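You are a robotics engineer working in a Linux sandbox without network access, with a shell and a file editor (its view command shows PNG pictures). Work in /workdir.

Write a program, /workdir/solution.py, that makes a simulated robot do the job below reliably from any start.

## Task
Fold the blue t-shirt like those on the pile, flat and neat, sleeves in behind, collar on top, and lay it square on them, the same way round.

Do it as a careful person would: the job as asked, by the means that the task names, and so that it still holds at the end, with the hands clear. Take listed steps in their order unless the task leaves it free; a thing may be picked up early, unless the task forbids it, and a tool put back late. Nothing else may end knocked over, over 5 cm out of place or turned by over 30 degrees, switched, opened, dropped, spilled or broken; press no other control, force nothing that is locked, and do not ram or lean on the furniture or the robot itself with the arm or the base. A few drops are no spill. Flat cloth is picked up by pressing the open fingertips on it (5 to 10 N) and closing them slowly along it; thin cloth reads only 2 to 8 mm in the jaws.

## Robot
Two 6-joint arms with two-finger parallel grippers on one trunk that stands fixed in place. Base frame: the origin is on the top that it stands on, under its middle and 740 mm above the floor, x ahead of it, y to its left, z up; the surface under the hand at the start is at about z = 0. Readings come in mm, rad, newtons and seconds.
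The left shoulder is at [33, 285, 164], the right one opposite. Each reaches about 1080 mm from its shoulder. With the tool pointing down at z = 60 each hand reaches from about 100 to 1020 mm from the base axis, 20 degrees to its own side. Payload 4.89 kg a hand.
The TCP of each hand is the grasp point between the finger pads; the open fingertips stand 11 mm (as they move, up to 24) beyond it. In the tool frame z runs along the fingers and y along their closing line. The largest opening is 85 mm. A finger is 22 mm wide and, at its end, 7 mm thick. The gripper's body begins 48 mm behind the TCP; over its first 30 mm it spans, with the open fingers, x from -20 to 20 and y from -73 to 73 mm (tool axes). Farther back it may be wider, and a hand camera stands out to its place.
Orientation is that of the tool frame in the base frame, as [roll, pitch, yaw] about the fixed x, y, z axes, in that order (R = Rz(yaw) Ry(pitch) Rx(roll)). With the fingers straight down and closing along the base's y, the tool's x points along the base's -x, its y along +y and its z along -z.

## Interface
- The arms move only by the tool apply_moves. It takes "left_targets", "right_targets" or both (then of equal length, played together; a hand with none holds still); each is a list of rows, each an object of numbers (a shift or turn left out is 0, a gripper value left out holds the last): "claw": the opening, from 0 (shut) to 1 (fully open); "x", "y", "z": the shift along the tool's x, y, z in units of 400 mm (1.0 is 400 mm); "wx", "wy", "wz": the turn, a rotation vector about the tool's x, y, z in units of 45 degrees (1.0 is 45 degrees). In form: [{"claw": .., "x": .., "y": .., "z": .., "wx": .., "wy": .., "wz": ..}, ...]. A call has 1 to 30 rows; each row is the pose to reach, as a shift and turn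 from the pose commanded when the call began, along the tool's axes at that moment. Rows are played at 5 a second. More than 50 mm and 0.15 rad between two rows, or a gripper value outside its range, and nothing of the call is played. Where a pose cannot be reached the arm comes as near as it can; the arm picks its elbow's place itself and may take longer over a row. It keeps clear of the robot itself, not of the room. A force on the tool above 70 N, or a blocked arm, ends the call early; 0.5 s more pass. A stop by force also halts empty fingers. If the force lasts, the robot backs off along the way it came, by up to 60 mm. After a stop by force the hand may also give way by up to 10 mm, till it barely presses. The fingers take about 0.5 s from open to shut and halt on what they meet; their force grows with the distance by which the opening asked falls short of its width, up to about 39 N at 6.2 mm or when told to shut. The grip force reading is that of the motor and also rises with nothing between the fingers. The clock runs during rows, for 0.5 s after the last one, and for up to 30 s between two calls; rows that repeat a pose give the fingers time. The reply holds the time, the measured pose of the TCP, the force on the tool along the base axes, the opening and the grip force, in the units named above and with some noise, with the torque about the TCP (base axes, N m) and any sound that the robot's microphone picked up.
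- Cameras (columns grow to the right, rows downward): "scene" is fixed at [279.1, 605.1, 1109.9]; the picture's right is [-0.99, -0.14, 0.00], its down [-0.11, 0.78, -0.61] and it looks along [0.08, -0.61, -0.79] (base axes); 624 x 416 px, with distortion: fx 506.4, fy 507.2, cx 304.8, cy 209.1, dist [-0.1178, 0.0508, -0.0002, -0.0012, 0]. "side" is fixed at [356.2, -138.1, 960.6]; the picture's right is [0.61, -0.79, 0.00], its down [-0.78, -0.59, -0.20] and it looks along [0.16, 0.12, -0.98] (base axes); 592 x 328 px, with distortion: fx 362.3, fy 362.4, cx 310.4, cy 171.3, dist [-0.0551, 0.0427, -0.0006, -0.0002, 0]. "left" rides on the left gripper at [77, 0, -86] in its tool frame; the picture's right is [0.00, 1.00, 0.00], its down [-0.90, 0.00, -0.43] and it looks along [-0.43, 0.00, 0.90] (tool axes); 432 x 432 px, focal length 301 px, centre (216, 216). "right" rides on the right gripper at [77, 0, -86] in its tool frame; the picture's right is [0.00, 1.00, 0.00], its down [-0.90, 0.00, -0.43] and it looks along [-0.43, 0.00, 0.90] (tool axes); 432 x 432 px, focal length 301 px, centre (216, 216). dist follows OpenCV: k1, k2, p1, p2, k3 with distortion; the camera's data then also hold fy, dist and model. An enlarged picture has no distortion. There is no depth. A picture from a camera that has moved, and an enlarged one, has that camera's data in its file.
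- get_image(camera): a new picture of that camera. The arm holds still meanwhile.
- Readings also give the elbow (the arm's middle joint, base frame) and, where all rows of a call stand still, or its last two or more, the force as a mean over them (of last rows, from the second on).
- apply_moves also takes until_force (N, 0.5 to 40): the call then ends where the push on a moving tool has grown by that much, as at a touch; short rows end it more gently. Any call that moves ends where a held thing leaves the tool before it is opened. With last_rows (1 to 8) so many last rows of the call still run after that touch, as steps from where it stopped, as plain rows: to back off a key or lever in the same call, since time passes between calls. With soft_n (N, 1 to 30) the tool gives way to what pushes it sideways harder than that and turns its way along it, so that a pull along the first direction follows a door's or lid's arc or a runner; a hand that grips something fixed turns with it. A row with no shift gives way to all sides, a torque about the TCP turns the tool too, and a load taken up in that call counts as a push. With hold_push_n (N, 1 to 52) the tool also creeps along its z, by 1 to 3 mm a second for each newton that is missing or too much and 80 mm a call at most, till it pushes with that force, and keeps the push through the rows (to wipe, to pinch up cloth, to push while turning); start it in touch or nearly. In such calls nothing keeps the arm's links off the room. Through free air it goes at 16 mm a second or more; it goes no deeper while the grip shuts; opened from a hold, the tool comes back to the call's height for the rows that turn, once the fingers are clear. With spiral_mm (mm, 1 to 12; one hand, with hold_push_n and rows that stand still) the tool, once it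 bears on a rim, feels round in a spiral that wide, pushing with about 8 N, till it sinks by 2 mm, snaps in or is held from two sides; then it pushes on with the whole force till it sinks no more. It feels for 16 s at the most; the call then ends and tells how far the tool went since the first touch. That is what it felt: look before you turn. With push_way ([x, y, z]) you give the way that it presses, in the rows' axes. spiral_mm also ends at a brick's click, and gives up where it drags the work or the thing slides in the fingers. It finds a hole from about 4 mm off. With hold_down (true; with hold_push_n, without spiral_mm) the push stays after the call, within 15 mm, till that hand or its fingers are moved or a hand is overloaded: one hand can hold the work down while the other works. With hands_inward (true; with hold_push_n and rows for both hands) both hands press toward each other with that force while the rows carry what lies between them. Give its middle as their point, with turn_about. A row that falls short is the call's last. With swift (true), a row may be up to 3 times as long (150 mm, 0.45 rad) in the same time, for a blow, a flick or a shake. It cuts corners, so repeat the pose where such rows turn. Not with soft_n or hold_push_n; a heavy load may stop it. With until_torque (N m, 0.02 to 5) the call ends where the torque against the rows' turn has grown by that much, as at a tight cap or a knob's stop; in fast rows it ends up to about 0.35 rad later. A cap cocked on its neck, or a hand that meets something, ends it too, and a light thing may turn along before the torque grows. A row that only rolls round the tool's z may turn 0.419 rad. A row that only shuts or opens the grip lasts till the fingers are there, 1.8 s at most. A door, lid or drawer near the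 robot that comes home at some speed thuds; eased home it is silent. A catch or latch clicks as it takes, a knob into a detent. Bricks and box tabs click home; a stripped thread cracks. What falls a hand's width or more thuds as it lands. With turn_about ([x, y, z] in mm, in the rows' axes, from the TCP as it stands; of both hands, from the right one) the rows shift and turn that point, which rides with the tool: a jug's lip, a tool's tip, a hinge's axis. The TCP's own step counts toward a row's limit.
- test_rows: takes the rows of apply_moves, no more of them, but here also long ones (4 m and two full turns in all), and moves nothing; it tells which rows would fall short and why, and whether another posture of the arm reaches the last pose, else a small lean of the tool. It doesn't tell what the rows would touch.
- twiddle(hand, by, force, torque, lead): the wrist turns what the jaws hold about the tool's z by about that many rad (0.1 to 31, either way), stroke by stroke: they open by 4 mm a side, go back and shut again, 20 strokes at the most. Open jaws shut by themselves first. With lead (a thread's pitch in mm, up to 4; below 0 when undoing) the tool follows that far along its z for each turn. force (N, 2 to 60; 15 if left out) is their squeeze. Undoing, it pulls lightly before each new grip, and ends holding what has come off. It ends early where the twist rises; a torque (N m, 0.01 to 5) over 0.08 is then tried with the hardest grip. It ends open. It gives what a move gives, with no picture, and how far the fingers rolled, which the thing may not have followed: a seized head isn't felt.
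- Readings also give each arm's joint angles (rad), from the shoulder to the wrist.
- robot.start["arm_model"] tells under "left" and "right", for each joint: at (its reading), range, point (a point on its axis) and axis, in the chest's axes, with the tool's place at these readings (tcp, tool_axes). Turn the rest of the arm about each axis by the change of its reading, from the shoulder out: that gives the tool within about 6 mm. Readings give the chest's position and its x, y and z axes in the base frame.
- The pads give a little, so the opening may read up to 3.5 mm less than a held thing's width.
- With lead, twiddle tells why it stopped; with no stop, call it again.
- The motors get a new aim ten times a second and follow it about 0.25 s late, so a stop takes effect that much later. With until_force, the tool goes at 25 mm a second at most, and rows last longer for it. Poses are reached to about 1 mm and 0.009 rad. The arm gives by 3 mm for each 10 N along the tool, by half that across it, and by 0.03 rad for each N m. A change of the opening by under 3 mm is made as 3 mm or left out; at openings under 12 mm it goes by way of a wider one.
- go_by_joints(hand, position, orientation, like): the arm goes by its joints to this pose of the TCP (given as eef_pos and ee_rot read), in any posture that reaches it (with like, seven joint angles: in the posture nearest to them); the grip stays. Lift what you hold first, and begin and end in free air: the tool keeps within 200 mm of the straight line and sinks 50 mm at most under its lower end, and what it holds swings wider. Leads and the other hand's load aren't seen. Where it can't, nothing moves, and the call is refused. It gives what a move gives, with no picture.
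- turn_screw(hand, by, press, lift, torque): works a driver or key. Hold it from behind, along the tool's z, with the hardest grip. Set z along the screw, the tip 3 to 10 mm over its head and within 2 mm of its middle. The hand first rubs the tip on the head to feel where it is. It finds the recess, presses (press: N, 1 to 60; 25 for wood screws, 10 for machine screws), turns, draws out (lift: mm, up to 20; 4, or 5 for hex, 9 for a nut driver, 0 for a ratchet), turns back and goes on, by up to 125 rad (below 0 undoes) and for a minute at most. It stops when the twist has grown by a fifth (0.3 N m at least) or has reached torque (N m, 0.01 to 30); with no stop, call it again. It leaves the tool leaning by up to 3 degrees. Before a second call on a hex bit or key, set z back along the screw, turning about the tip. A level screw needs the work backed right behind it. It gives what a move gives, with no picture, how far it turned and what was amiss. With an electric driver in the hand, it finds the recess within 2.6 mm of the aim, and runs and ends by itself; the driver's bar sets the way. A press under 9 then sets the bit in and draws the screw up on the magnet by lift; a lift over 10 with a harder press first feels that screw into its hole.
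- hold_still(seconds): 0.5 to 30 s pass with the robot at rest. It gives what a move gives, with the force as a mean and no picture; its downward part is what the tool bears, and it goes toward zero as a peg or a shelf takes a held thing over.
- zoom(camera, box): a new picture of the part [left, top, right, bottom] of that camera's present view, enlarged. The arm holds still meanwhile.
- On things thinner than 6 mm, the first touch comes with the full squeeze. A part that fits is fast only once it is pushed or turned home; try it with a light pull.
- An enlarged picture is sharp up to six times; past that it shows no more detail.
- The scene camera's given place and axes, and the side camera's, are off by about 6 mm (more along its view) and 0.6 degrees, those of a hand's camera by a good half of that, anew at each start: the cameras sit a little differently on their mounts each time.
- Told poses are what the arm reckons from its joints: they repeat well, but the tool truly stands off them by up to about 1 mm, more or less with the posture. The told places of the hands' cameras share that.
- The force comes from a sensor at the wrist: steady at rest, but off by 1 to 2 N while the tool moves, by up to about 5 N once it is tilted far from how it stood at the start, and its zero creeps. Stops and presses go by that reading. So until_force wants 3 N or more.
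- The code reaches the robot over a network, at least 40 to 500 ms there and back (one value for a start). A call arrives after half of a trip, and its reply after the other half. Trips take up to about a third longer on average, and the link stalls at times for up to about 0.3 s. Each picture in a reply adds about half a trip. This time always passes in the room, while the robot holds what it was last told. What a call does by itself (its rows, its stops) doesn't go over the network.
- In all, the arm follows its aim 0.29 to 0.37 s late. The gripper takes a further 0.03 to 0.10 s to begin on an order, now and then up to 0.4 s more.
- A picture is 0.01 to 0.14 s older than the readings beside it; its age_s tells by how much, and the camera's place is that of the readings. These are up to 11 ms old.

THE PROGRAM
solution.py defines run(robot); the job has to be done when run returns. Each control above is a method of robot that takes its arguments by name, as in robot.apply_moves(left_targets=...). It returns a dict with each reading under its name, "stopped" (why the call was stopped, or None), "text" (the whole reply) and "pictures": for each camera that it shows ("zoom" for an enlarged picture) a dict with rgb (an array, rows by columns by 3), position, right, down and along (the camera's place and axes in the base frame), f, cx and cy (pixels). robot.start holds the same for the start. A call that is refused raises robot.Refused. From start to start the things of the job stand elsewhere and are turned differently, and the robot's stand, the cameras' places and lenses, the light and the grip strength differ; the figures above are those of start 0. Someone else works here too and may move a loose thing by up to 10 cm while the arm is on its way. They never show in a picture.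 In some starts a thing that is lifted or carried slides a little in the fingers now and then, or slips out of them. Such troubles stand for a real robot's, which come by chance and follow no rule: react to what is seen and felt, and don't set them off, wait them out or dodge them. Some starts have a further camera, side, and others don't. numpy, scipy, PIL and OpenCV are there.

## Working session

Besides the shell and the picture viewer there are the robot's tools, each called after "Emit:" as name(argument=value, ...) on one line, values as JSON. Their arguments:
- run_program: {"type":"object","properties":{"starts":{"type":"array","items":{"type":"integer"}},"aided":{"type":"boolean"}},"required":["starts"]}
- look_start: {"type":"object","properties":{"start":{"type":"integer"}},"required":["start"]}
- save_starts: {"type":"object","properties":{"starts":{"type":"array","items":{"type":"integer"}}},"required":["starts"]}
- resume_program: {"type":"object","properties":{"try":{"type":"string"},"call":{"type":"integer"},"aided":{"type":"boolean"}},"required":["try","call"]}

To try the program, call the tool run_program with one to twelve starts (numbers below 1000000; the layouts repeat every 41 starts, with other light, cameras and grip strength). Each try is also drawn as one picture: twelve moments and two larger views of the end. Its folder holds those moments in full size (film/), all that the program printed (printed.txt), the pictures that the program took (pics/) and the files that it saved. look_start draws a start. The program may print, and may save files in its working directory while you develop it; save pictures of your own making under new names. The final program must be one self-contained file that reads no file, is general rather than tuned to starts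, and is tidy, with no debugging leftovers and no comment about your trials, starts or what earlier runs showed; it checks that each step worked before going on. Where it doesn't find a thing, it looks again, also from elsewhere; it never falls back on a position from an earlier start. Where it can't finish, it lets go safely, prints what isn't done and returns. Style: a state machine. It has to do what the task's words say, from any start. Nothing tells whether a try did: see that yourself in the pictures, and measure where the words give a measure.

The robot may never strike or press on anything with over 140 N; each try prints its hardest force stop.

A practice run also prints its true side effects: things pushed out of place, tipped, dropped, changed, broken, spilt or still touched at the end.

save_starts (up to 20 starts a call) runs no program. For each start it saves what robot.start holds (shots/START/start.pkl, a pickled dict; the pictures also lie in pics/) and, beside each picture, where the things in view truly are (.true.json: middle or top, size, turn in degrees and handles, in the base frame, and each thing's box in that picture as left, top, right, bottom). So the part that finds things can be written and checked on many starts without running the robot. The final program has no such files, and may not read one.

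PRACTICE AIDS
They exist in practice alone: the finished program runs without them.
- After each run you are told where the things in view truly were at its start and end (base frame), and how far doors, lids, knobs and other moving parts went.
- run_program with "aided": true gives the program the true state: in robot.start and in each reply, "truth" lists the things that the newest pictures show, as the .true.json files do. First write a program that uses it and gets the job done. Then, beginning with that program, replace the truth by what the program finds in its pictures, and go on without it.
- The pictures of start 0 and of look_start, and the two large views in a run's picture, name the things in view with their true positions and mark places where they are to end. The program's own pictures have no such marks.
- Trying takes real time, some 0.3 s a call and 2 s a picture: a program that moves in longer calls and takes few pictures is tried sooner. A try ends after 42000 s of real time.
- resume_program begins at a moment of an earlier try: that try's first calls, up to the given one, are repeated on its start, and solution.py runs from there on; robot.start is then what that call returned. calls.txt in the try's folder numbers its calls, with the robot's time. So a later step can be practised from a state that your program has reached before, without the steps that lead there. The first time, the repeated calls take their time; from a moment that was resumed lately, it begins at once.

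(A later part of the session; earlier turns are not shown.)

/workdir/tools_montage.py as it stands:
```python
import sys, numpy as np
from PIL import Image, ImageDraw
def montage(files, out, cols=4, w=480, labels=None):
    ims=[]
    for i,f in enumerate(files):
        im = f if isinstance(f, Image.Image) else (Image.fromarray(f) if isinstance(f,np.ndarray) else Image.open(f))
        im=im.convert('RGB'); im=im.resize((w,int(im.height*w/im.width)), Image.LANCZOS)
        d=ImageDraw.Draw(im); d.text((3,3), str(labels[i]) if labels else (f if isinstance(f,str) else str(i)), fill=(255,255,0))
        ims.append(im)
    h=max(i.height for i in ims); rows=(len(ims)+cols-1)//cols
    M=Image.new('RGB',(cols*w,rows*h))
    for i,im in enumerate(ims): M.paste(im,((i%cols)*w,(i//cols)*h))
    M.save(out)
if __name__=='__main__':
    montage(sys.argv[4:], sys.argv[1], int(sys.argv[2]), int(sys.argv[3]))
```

View /workdir/tmp/m1.png

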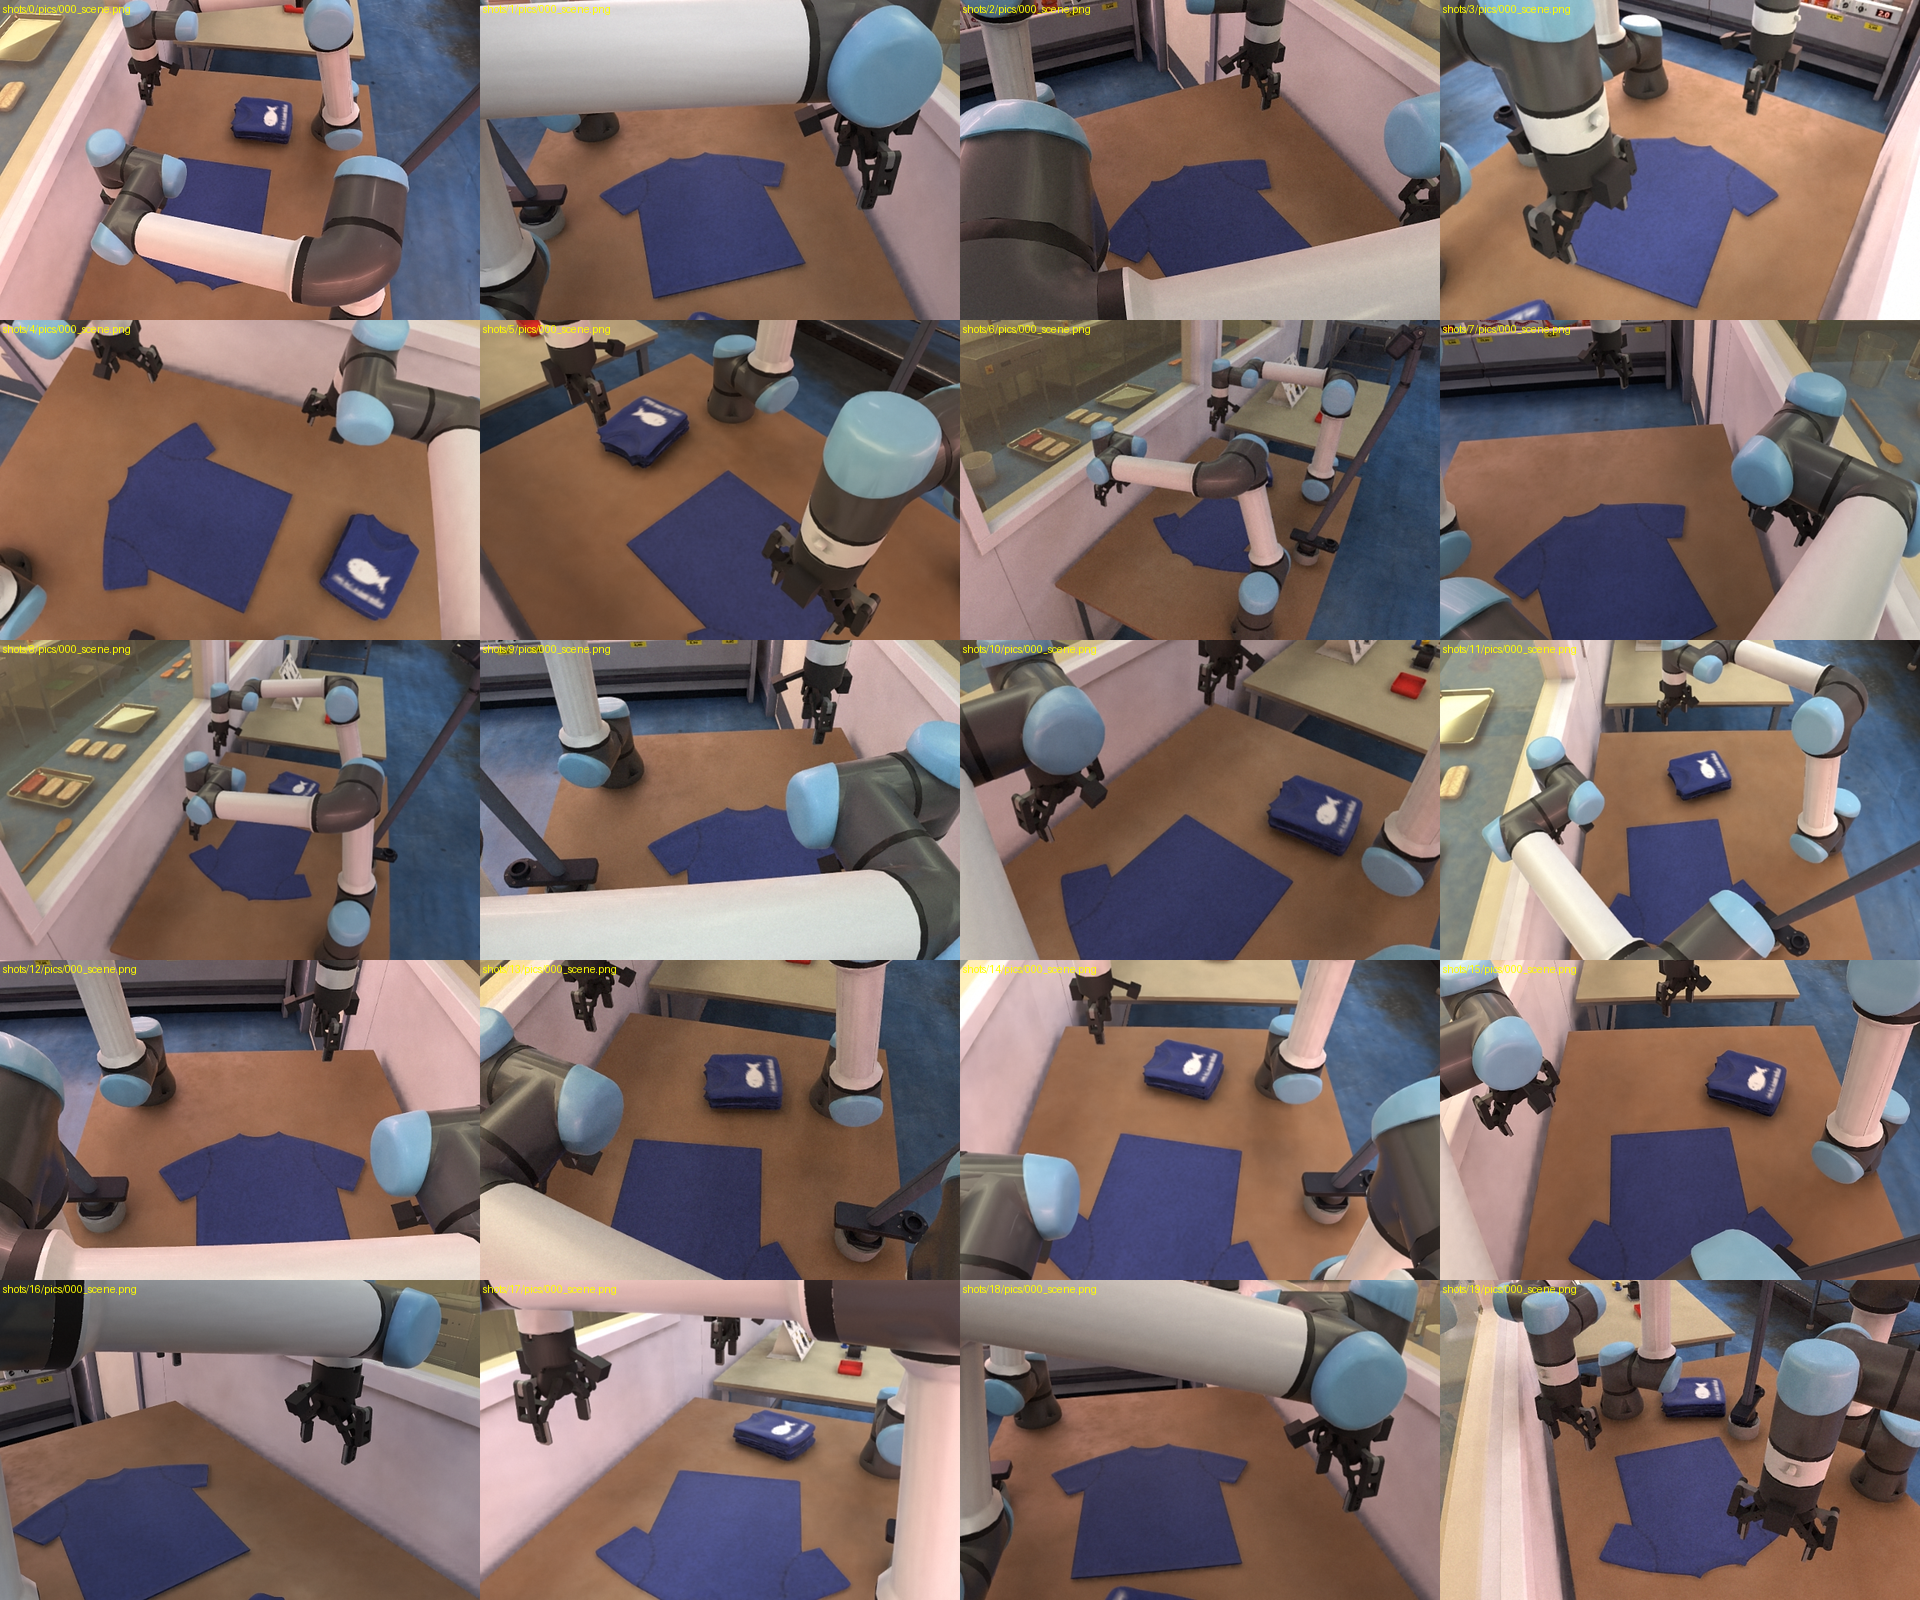

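View /workdir/tmp/m2.png

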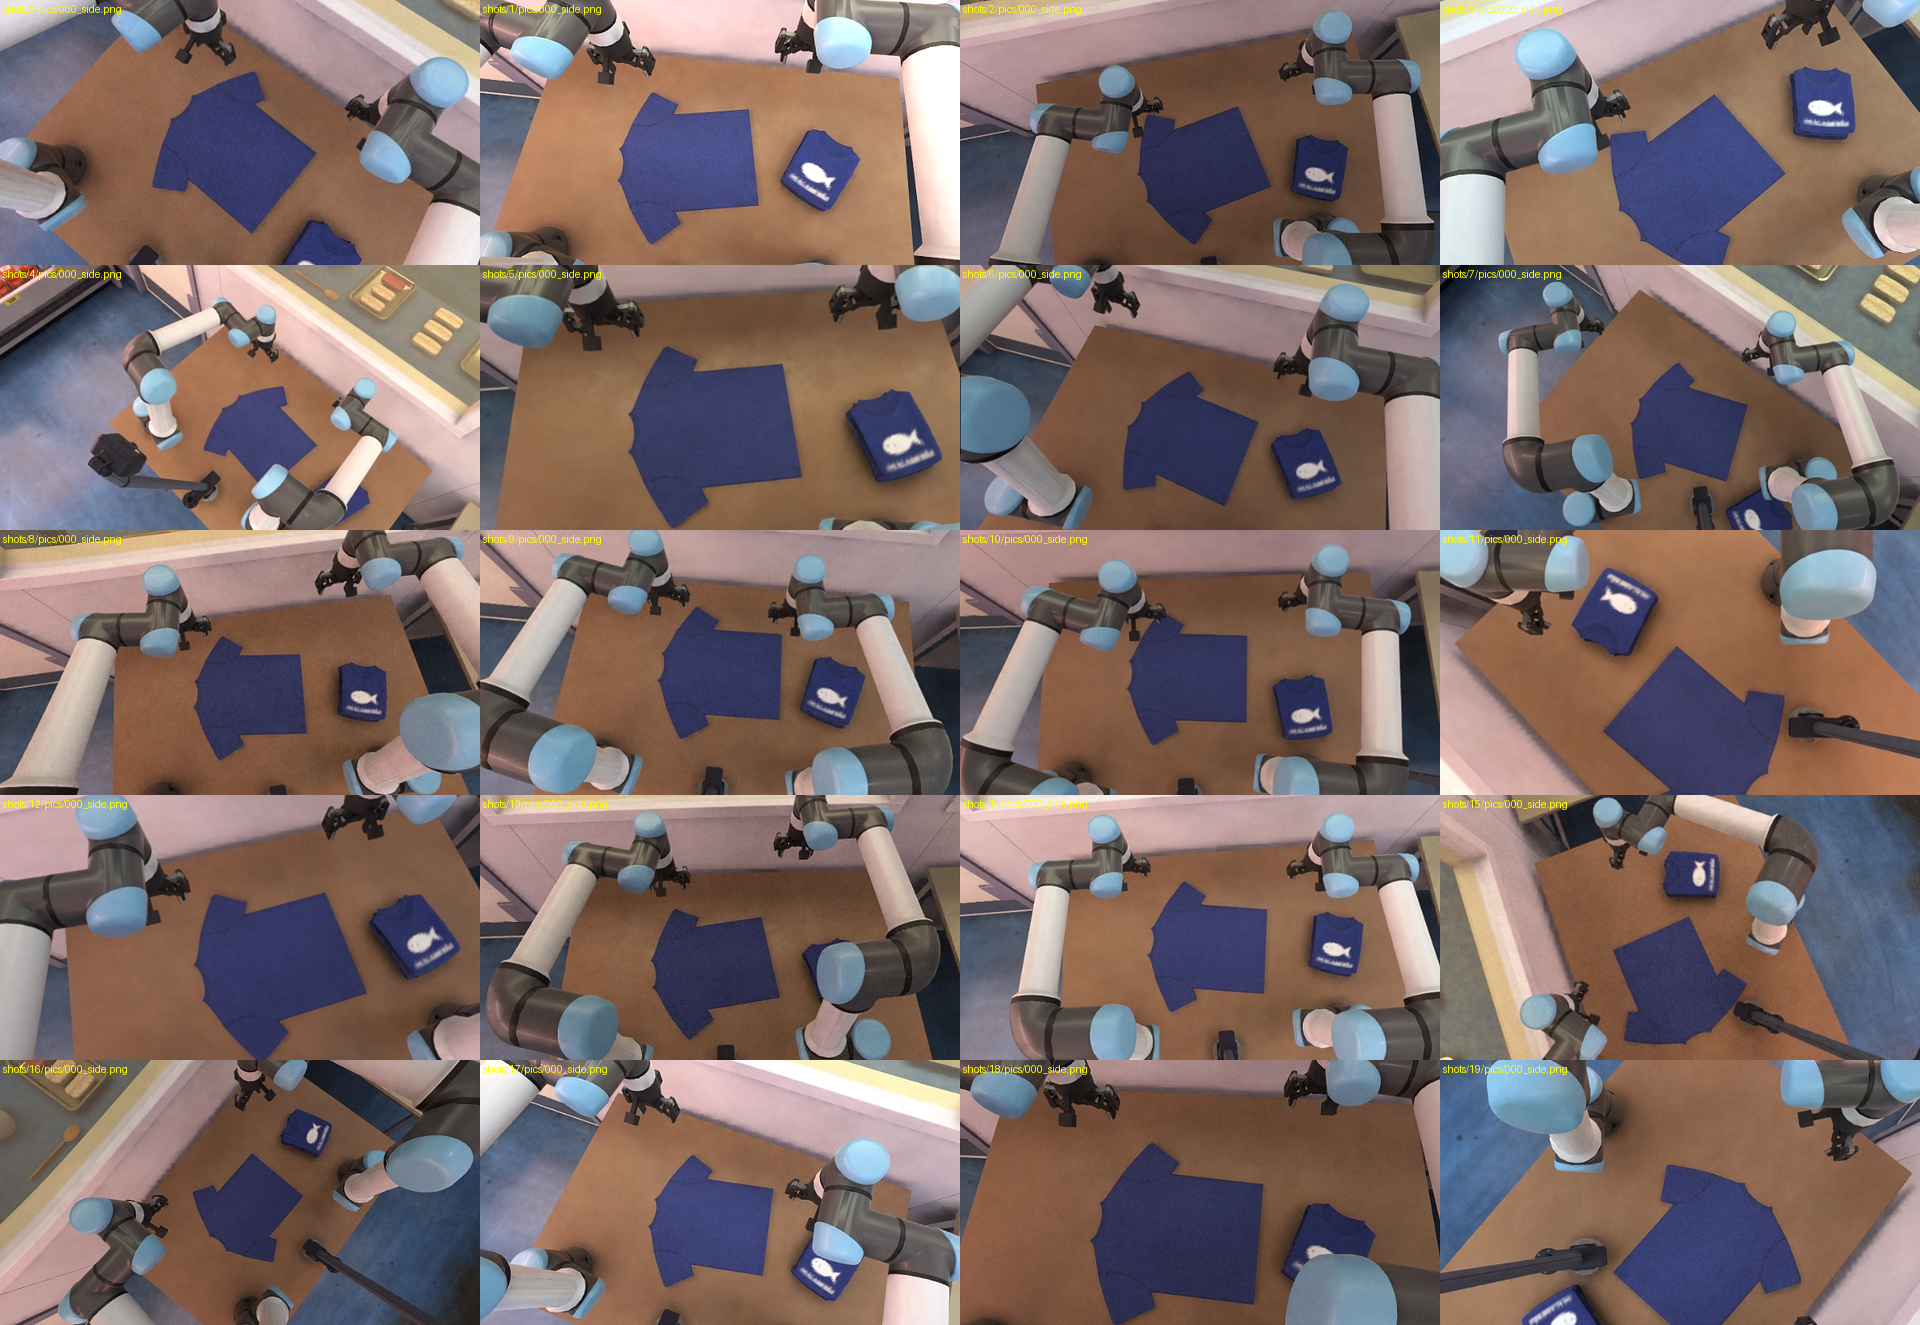

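Emit:
save_starts(starts=[20,21,22,23,24,25,26,27,28,29,30,31,32,33,34,35,36,37,38,39])

```text
shots/20: start.pkl, pics/000_scene.true.json, pics/000_right.true.json, pics/000_left.true.json, pics/000_side.true.json
shots/21: start.pkl, pics/000_scene.true.json, pics/000_right.true.json, pics/000_left.true.json, pics/000_side.true.json
shots/22: start.pkl, pics/000_scene.true.json, pics/000_right.true.json, pics/000_left.true.json, pics/000_side.true.json
shots/23: start.pkl, pics/000_scene.true.json, pics/000_right.true.json, pics/000_left.true.json, pics/000_side.true.json
shots/24: start.pkl, pics/000_scene.true.json, pics/000_right.true.json, pics/000_left.true.json, pics/000_side.true.json
shots/25: start.pkl, pics/000_scene.true.json, pics/000_right.true.json, pics/000_left.true.json, pics/000_side.true.json
shots/26: start.pkl, pics/000_scene.true.json, pics/000_right.true.json, pics/000_left.true.json, pics/000_side.true.json
shots/27: start.pkl, pics/000_scene.true.json, pics/000_right.true.json, pics/000_left.true.json, pics/000_side.true.json
shots/28: start.pkl, pics/000_scene.true.json, pics/000_right.true.json, pics/000_left.true.json, pics/000_side.true.json
shots/29: start.pkl, pics/000_scene.true.json, pics/000_right.true.json, pics/000_left.true.json, pics/000_side.true.json
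shots/30: start.pkl, pics/000_scene.true.json, pics/000_right.true.json, pics/000_left.true.json, pics/000_side.true.json
shots/31: start.pkl, pics/000_scene.true.json, pics/000_right.true.json, pics/000_left.true.json, pics/000_side.true.json
shots/32: start.pkl, pics/000_scene.true.json, pics/000_right.true.json, pics/000_left.true.json, pics/000_side.true.json
shots/33: start.pkl, pics/000_scene.true.json, pics/000_right.true.json, pics/000_left.true.json, pics/000_side.true.json
shots/34: start.pkl, pics/000_scene.true.json, pics/000_right.true.json, pics/000_left.true.json, pics/000_side.true.json
shots/35: start.pkl, pics/000_scene.true.json, pics/000_right.true.json, pics/000_left.true.json, pics/000_side.true.json
shots/36: start.pkl, pics/000_scene.true.json, pics/000_right.true.json, pics/000_left.true.json, pics/000_side.true.json
shots/37: start.pkl, pics/000_scene.true.json, pics/000_right.true.json, pics/000_left.true.json, pics/000_side.true.json
shots/38: start.pkl, pics/000_scene.true.json, pics/000_right.true.json, pics/000_left.true.json, pics/000_side.true.json
shots/39: start.pkl, pics/000_scene.true.json, pics/000_right.true.json, pics/000_left.true.json, pics/000_side.true.json
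```

Emit:
save_starts(starts=[40,41,48,52,60,1000,1001,1002,1003,1004])

```text
shots/40: start.pkl, pics/000_scene.true.json, pics/000_right.true.json, pics/000_left.true.json, pics/000_side.true.json
shots/41: start.pkl, pics/000_scene.true.json, pics/000_right.true.json, pics/000_left.true.json, pics/000_side.true.json
shots/48: start.pkl, pics/000_scene.true.json, pics/000_right.true.json, pics/000_left.true.json, pics/000_side.true.json
shots/52: start.pkl, pics/000_scene.true.json, pics/000_right.true.json, pics/000_left.true.json, pics/000_side.true.json
shots/60: start.pkl, pics/000_scene.true.json, pics/000_right.true.json, pics/000_left.true.json, pics/000_side.true.json
shots/1000: start.pkl, pics/000_scene.true.json, pics/000_right.true.json, pics/000_left.true.json, pics/000_side.true.json
shots/1001: start.pkl, pics/000_scene.true.json, pics/000_right.true.json, pics/000_left.true.json, pics/000_side.true.json
shots/1002: start.pkl, pics/000_scene.true.json, pics/000_right.true.json, pics/000_left.true.json, pics/000_side.true.json
shots/1003: start.pkl, pics/000_scene.true.json, pics/000_right.true.json, pics/000_left.true.json, pics/000_side.true.json
shots/1004: start.pkl, pics/000_scene.true.json, pics/000_right.true.json, pics/000_left.true.json, pics/000_side.true.json
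```

```bash
cd /workdir; cat > lib_dev.py <<'E'
import json,pickle,numpy as np,cv2,glob
from PIL import Image
def load(i):
    d=pickle.load(open(f'shots/{i}/start.pkl','rb'))
    th={}
    for c in d['pictures']:
        for t in json.load(open(f'shots/{i}/pics/000_{c}.true.json'))['things']:
            t.pop('box',None); th[(t['name'],tuple(t['centre']))]=t
    return d,list(th.values())
def project(p,P):
    P=np.asarray(P,float); q=P-np.array(p['position'])
    z=q@np.array(p['along']); x=q@np.array(p['right'])/z; y=q@np.array(p['down'])/z
    r2=x*x+y*y
    if p.get('dist') is not None:
        k1,k2,p1,p2,k3=p['dist']; s=1+k1*r2+k2*r2**2+k3*r2**3
        x,y=x*s+2*p1*x*y+p2*(r2+2*x*x), y*s+p1*(r2+2*y*y)+2*p2*x*y
    u=p['f']*x+p['cx']; v=p.get('fy',p['f'])*y+p['cy']
    bad=(z<=0)|(r2>2)
    return np.where(bad,-9,u),np.where(bad,-9,v)
def ortho(p,z=0,xr=(-300,1100),yr=(-900,900),res=3):
    xs=np.arange(xr[1],xr[0],-res); ys=np.arange(yr[1],yr[0],-res)
    X,Y=np.meshgrid(xs,ys,indexing='ij')
    u,v=project(p,np.stack([X,Y,np.full(X.shape,z)],-1))
    return cv2.remap(np.ascontiguousarray(p['rgb']),u.astype('f4'),v.astype('f4'),cv2.INTER_LINEAR)
def loadpic(path):
    p=json.load(open(path[:-4]+'.json')); p['rgb']=np.array(Image.open(path).convert('RGB')); return p
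E
python3 - <<'E'
from lib_dev import *
from tools_montage import montage
ims=[];lab=[]
for i in list(range(41))+[41,48,52,60,1000,1001,1002,1003,1004]:
    d,th=load(i)
    s=[t for t in th if t['name']=='blue t-shirt'][0]
    oc=np.array(s['own_corners'])[:,:2]; ax=np.array(s['neck'][:2])-oc[:2].mean(0)
    pile=sorted([t for t in th if t['name']!='blue t-shirt'],key=lambda t:-t['centre'][2])
    print(i,s['centre'],'ax %.0f'%np.degrees(np.arctan2(ax[1],ax[0])),'L %.0f W %.0f span %.0f'%(np.linalg.norm(ax),np.linalg.norm(oc[0]-oc[1]),np.linalg.norm(oc[2]-oc[3])),[(t['centre'],t['yaw'],t['size']) for t in pile[:1]],len(pile),[t['name'] for t in th if 'shirt' not in t['name']], d['pictures']['left']['f'],d['pictures']['left']['rgb'].shape, d['pictures']['left'].get('dist'))
    if i<41:
        ims.append(ortho(d['pictures']['side']));lab.append(i)
montage(ims[:20],'tmp/m1.png',5,400,lab[:20]);montage(ims[20:],'tmp/m2.png',5,400,lab[20:])
E
```

```text
0 [446.0, 24.0, 2.0] ax 88 L 434 W 333 span 504 [([324.0, -409.0, 52.0], -92.0, [189.0, 229.0, 21.0])] 2 [] 301.0 (432, 432, 3) None
1 [395.0, 40.0, 2.0] ax 101 L 434 W 333 span 505 [([410.0, -403.0, 52.0], -118.0, [189.0, 229.0, 21.0])] 3 [] 301.0 (432, 432, 3) None
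2 [387.0, -20.0, 2.0] ax 100 L 435 W 334 span 505 [([296.0, -460.0, 52.0], -114.0, [189.0, 229.0, 21.0])] 3 [] 301.0 (432, 432, 3) None
3 [374.0, 54.0, 2.0] ax 102 L 434 W 333 span 506 [([400.0, -419.0, 52.0], -120.0, [189.0, 229.0, 21.0])] 3 [] 301.0 (432, 432, 3) None
4 [369.0, 22.0, 2.0] ax 84 L 435 W 334 span 504 [([387.0, -455.0, 52.0], -105.0, [189.0, 229.0, 21.0])] 3 [] 301.0 (432, 432, 3) None
5 [412.0, 0.0, 2.0] ax 91 L 435 W 333 span 504 [([344.0, -485.0, 52.0], -77.0, [189.0, 229.0, 21.0])] 3 [] 301.0 (432, 432, 3) None
6 [396.0, 38.0, 2.0] ax 82 L 435 W 333 span 504 [([413.0, -399.0, 52.0], -59.0, [189.0, 229.0, 21.0])] 3 [] 301.0 (432, 432, 3) None
7 [322.0, 30.0, 2.0] ax 65 L 434 W 332 span 505 [] 0 [] 301.0 (432, 432, 3) None
8 [420.0, 51.0, 2.0] ax 82 L 434 W 333 span 505 [([353.0, -406.0, 52.0], -108.0, [189.0, 229.0, 21.0])] 3 [] 301.0 (432, 432, 3) None
9 [421.0, 31.0, 2.0] ax 91 L 435 W 333 span 505 [([379.0, -385.0, 52.0], -108.0, [189.0, 229.0, 21.0])] 3 [] 301.0 (432, 432, 3) None
10 [435.0, 3.0, 2.0] ax 86 L 434 W 333 span 504 [([303.0, -422.0, 52.0], -85.0, [189.0, 229.0, 21.0])] 3 [] 301.0 (432, 432, 3) None
11 [310.0, 52.0, 2.0] ax 141 L 434 W 333 span 504 [([562.0, -311.0, 52.0], -28.0, [189.0, 229.0, 21.0])] 3 [] 301.0 (432, 432, 3) None
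12 [378.0, 16.0, 2.0] ax 92 L 435 W 332 span 504 [([345.0, -403.0, 52.0], -77.0, [189.0, 229.0, 21.0])] 3 [] 301.0 (432, 432, 3) None
13 [378.0, 52.0, 2.0] ax 97 L 434 W 333 span 504 [([332.0, -403.0, 52.0], -78.0, [189.0, 229.0, 21.0])] 2 [] 301.0 (432, 432, 3) None
14 [392.0, 46.0, 2.0] ax 81 L 434 W 333 span 504 [([357.0, -447.0, 52.0], -107.0, [189.0, 229.0, 21.0])] 3 [] 301.0 (432, 432, 3) None
15 [307.0, 18.0, 2.0] ax 137 L 435 W 334 span 504 [([424.0, -415.0, 52.0], -70.0, [189.0, 229.0, 21.0])] 3 [] 301.0 (432, 432, 3) None
16 [369.0, 39.0, 2.0] ax 87 L 435 W 332 span 505 [([371.0, -436.0, 52.0], -76.0, [189.0, 229.0, 21.0])] 3 [] 301.0 (432, 432, 3) None
17 [394.0, 16.0, 2.0] ax 102 L 435 W 333 span 504 [([403.0, -443.0, 52.0], -107.0, [189.0, 229.0, 21.0])] 3 [] 301.0 (432, 432, 3) None
18 [388.0, -28.0, 2.0] ax 86 L 434 W 333 span 505 [([352.0, -437.0, 52.0], -116.0, [189.0, 229.0, 21.0])] 3 [] 301.0 (432, 432, 3) None
19 [349.0, -19.0, 2.0] ax 43 L 435 W 333 span 505 [] 0 [] 301.0 (432, 432, 3) None
20 [417.0, 29.0, 2.0] ax 92 L 435 W 333 span 504 [([388.0, -408.0, 52.0], -74.0, [189.0, 229.0, 21.0])] 3 [] 301.0 (432, 432, 3) None
21 [352.0, 39.0, 2.0] ax 100 L 434 W 334 span 504 [([401.0, -435.0, 52.0], -63.0, [189.0, 229.0, 21.0])] 3 [] 301.0 (432, 432, 3) None
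22 [518.0, -31.0, 2.0] ax 85 L 434 W 333 span 505 [([322.0, -412.0, 52.0], -100.0, [189.0, 229.0, 21.0])] 3 [] 301.0 (432, 432, 3) None
23 [332.0, 5.0, 2.0] ax 141 L 434 W 333 span 505 [([442.0, -473.0, 52.0], -22.0, [189.0, 229.0, 21.0])] 3 [] 301.0 (432, 432, 3) None
24 [334.0, -9.0, 2.0] ax 94 L 434 W 333 span 505 [([314.0, -390.0, 52.0], -118.0, [189.0, 229.0, 21.0])] 3 [] 301.0 (432, 432, 3) None
25 [301.0, 56.0, 2.0] ax 61 L 434 W 333 span 504 [] 0 [] 301.0 (432, 432, 3) None
26 [432.0, 1.0, 2.0] ax 85 L 435 W 333 span 505 [([397.0, -437.0, 52.0], -67.0, [189.0, 229.0, 21.0])] 3 [] 301.0 (432, 432, 3) None
27 [349.0, -6.0, 2.0] ax 94 L 434 W 333 span 505 [([296.0, -427.0, 52.0], -90.0, [189.0, 229.0, 21.0])] 2 [] 301.0 (432, 432, 3) None
28 [296.0, 70.0, 2.0] ax 147 L 435 W 333 span 504 [([538.0, -312.0, 52.0], -21.0, [189.0, 229.0, 21.0])] 2 [] 301.0 (432, 432, 3) None
29 [381.0, 28.0, 2.0] ax 91 L 435 W 333 span 505 [([382.0, -406.0, 52.0], -95.0, [189.0, 229.0, 21.0])] 3 [] 301.0 (432, 432, 3) None
30 [383.0, 33.0, 2.0] ax 87 L 434 W 334 span 505 [([374.0, -409.0, 52.0], -71.0, [189.0, 229.0, 21.0])] 3 [] 301.0 (432, 432, 3) None
31 [350.0, 55.0, 2.0] ax 93 L 435 W 333 span 505 [([345.0, -412.0, 52.0], -71.0, [189.0, 229.0, 21.0])] 3 [] 301.0 (432, 432, 3) None
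32 [304.0, 161.0, 2.0] ax 97 L 434 W 333 span 505 [] 0 [] 301.0 (432, 432, 3) None
33 [353.0, 54.0, 2.0] ax 97 L 434 W 333 span 505 [([345.0, -397.0, 52.0], -123.0, [189.0, 229.0, 21.0])] 3 [] 301.0 (432, 432, 3) None
34 [465.0, 8.0, 2.0] ax 106 L 434 W 333 span 505 [([351.0, -429.0, 52.0], -77.0, [189.0, 229.0, 21.0])] 3 [] 301.0 (432, 432, 3) None
35 [375.0, 25.0, 2.0] ax 85 L 434 W 333 span 505 [([319.0, -408.0, 52.0], -82.0, [189.0, 229.0, 21.0])] 3 [] 301.0 (432, 432, 3) None
36 [412.0, 40.0, 2.0] ax 87 L 435 W 332 span 505 [([355.0, -414.0, 52.0], -115.0, [189.0, 229.0, 21.0])] 3 [] 301.0 (432, 432, 3) None
37 [414.0, 56.0, 2.0] ax 84 L 435 W 333 span 504 [([296.0, -426.0, 52.0], -88.0, [189.0, 229.0, 21.0])] 3 [] 301.0 (432, 432, 3) None
38 [366.0, 33.0, 2.0] ax 90 L 435 W 333 span 505 [([343.0, -431.0, 52.0], -81.0, [189.0, 229.0, 21.0])] 3 [] 301.0 (432, 432, 3) None
39 [434.0, 73.0, 2.0] ax 96 L 435 W 333 span 504 [([311.0, -363.0, 52.0], -122.0, [189.0, 229.0, 21.0])] 3 [] 301.0 (432, 432, 3) None
40 [394.0, 20.0, 2.0] ax 90 L 435 W 333 span 504 [([405.0, -456.0, 52.0], -94.0, [189.0, 229.0, 21.0])] 3 [] 301.0 (432, 432, 3) None
41 [446.0, 24.0, 2.0] ax 88 L 434 W 333 span 504 [([324.0, -409.0, 52.0], -92.0, [189.0, 229.0, 21.0])] 3 [] 301.0 (432, 432, 3) None
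48 [322.0, 30.0, 2.0] ax 65 L 434 W 332 span 505 [] 0 [] 301.0 (432, 432, 3) None
52 [310.0, 52.0, 2.0] ax 141 L 434 W 333 span 504 [([562.0, -311.0, 52.0], -28.0, [189.0, 229.0, 21.0])] 2 [] 301.0 (432, 432, 3) None
60 [349.0, -19.0, 2.0] ax 43 L 435 W 333 span 505 [] 0 [] 301.0 (432, 432, 3) None
1000 [369.0, 39.0, 2.0] ax 87 L 435 W 332 span 505 [([371.0, -436.0, 52.0], -76.0, [189.0, 229.0, 21.0])] 3 [] 301.0 (432, 432, 3) None
1001 [394.0, 16.0, 2.0] ax 102 L 435 W 333 span 504 [([403.0, -443.0, 52.0], -107.0, [189.0, 229.0, 21.0])] 3 [] 301.0 (432, 432, 3) None
1002 [388.0, -28.0, 2.0] ax 86 L 434 W 333 span 505 [([352.0, -437.0, 52.0], -116.0, [189.0, 229.0, 21.0])] 3 [] 301.0 (432, 432, 3) None
1003 [349.0, -19.0, 2.0] ax 43 L 435 W 333 span 505 [] 0 [] 301.0 (432, 432, 3) None
1004 [417.0, 29.0, 2.0] ax 93 L 434 W 332 span 504 [([388.0, -408.0, 52.0], -74.0, [189.0, 229.0, 21.0])] 3 [] 301.0 (432, 432, 3) None
```

View /workdir/tmp/m2.png

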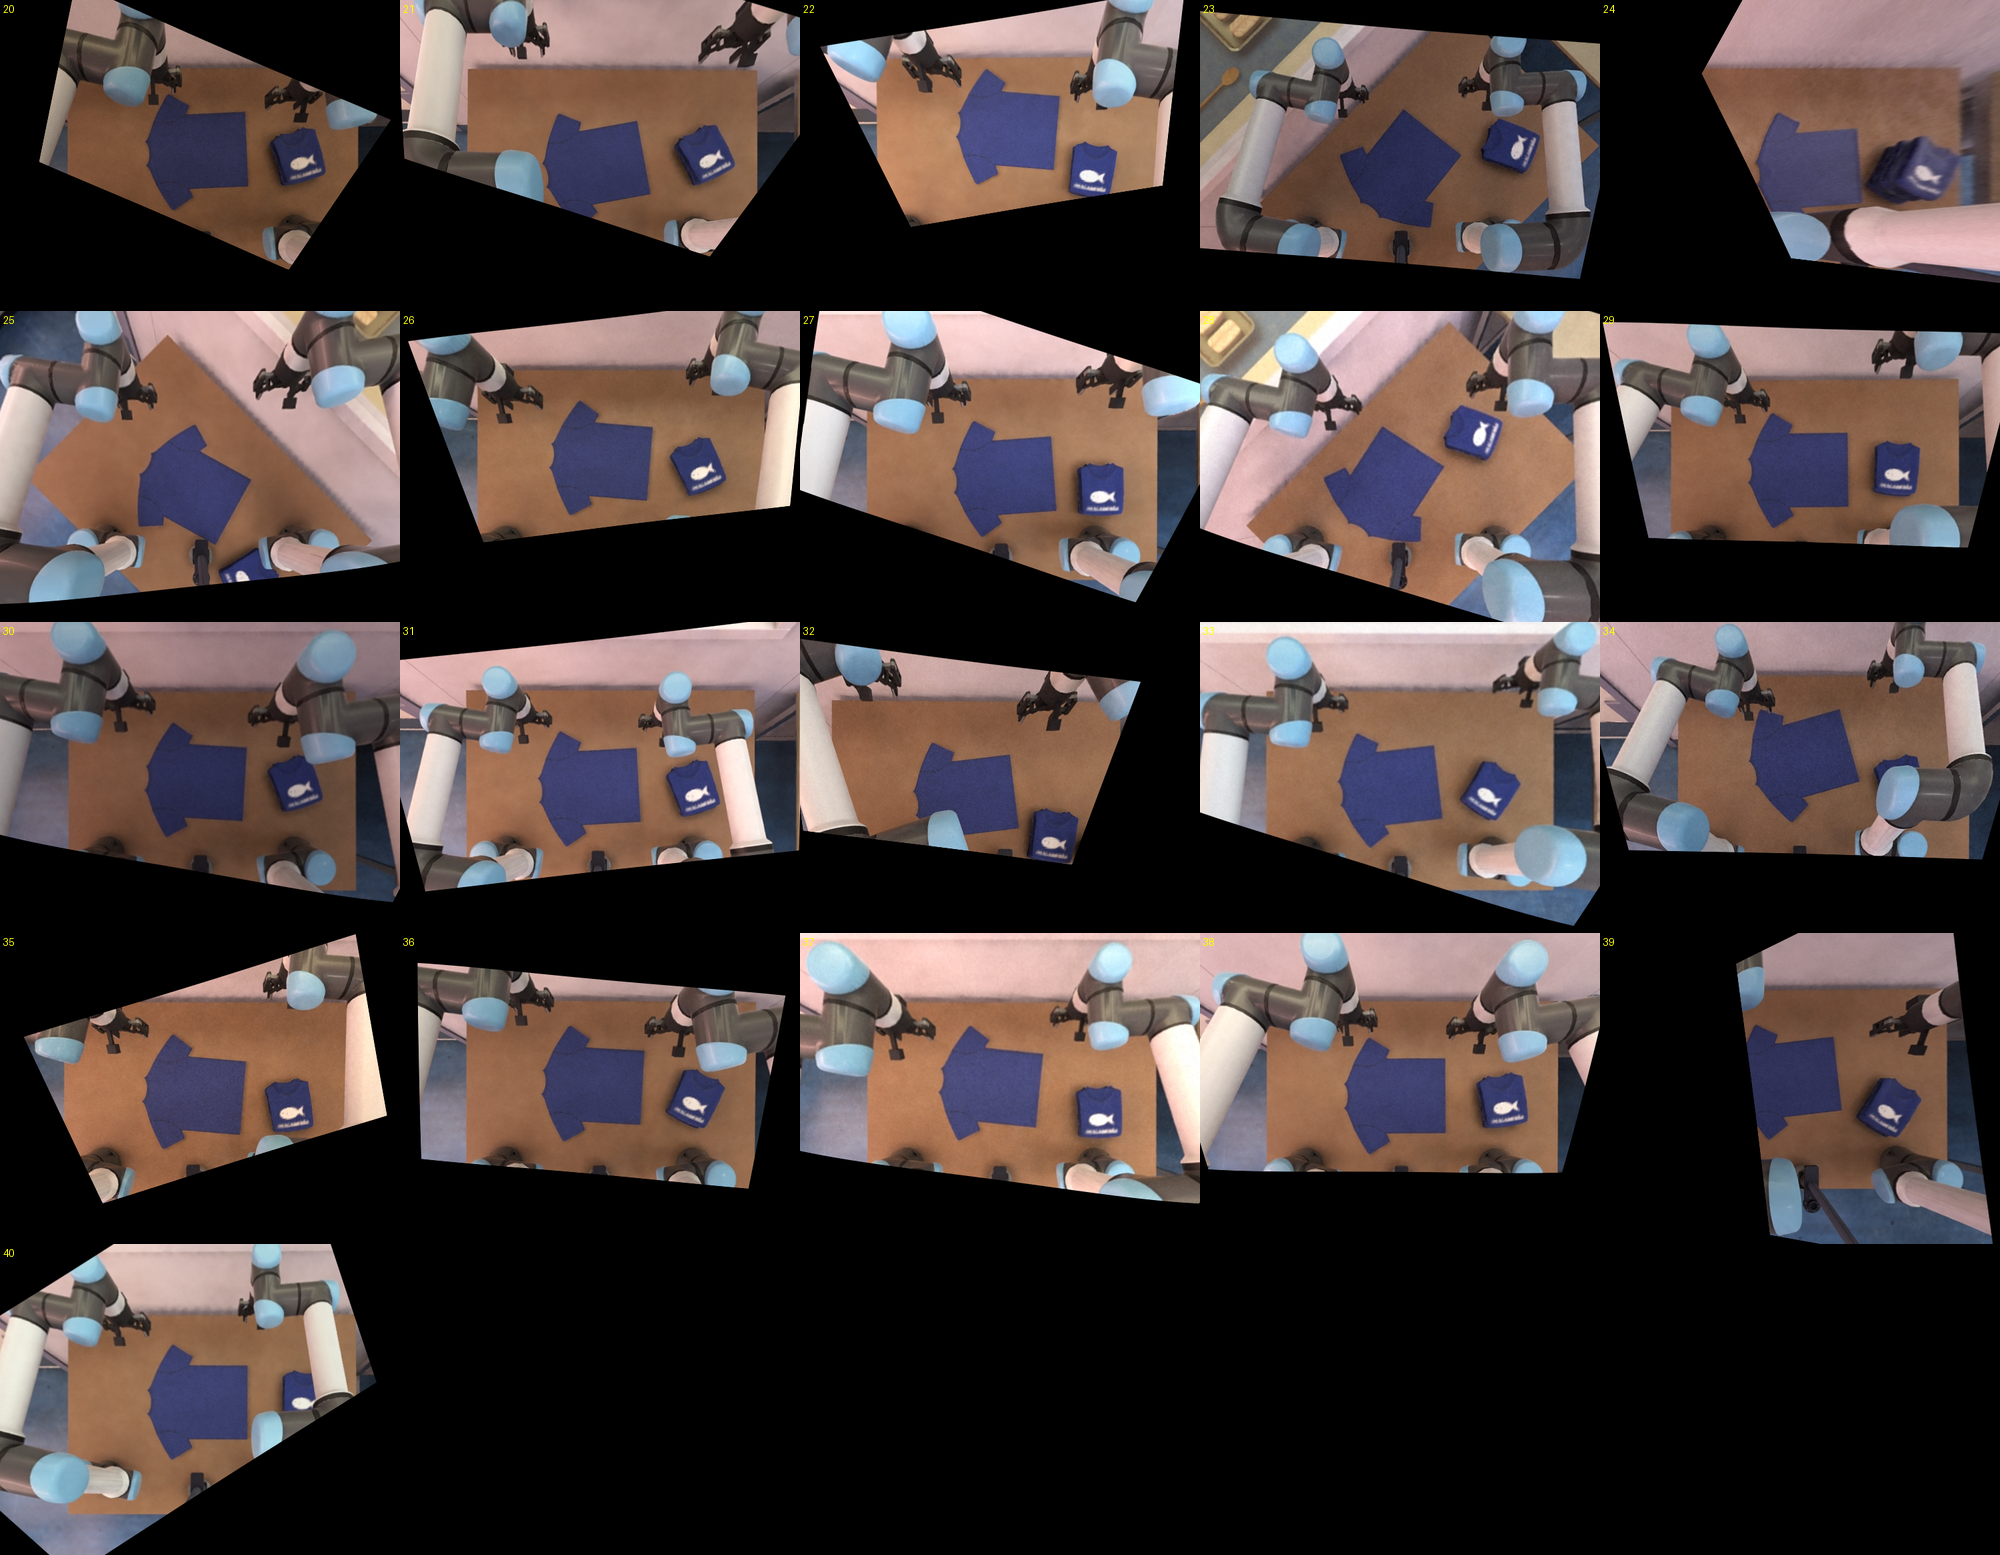

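```bash
cd /workdir; python3 - <<'E'
from lib_dev import *
from tools_montage import montage
ims=[];lab=[]
for i in [7,48,19,60,1003,25,32]:
    d,th=load(i)
    for c in ('scene','side'):
        ims.append(ortho(d['pictures'][c],z=50,xr=(-500,900),yr=(-800,700),res=2));lab.append(f'{i} {c} {np.round(d["pictures"][c]["position"])}')
montage(ims,'tmp/m1.png',4,500,lab)
E
```

```text
(no output)
```

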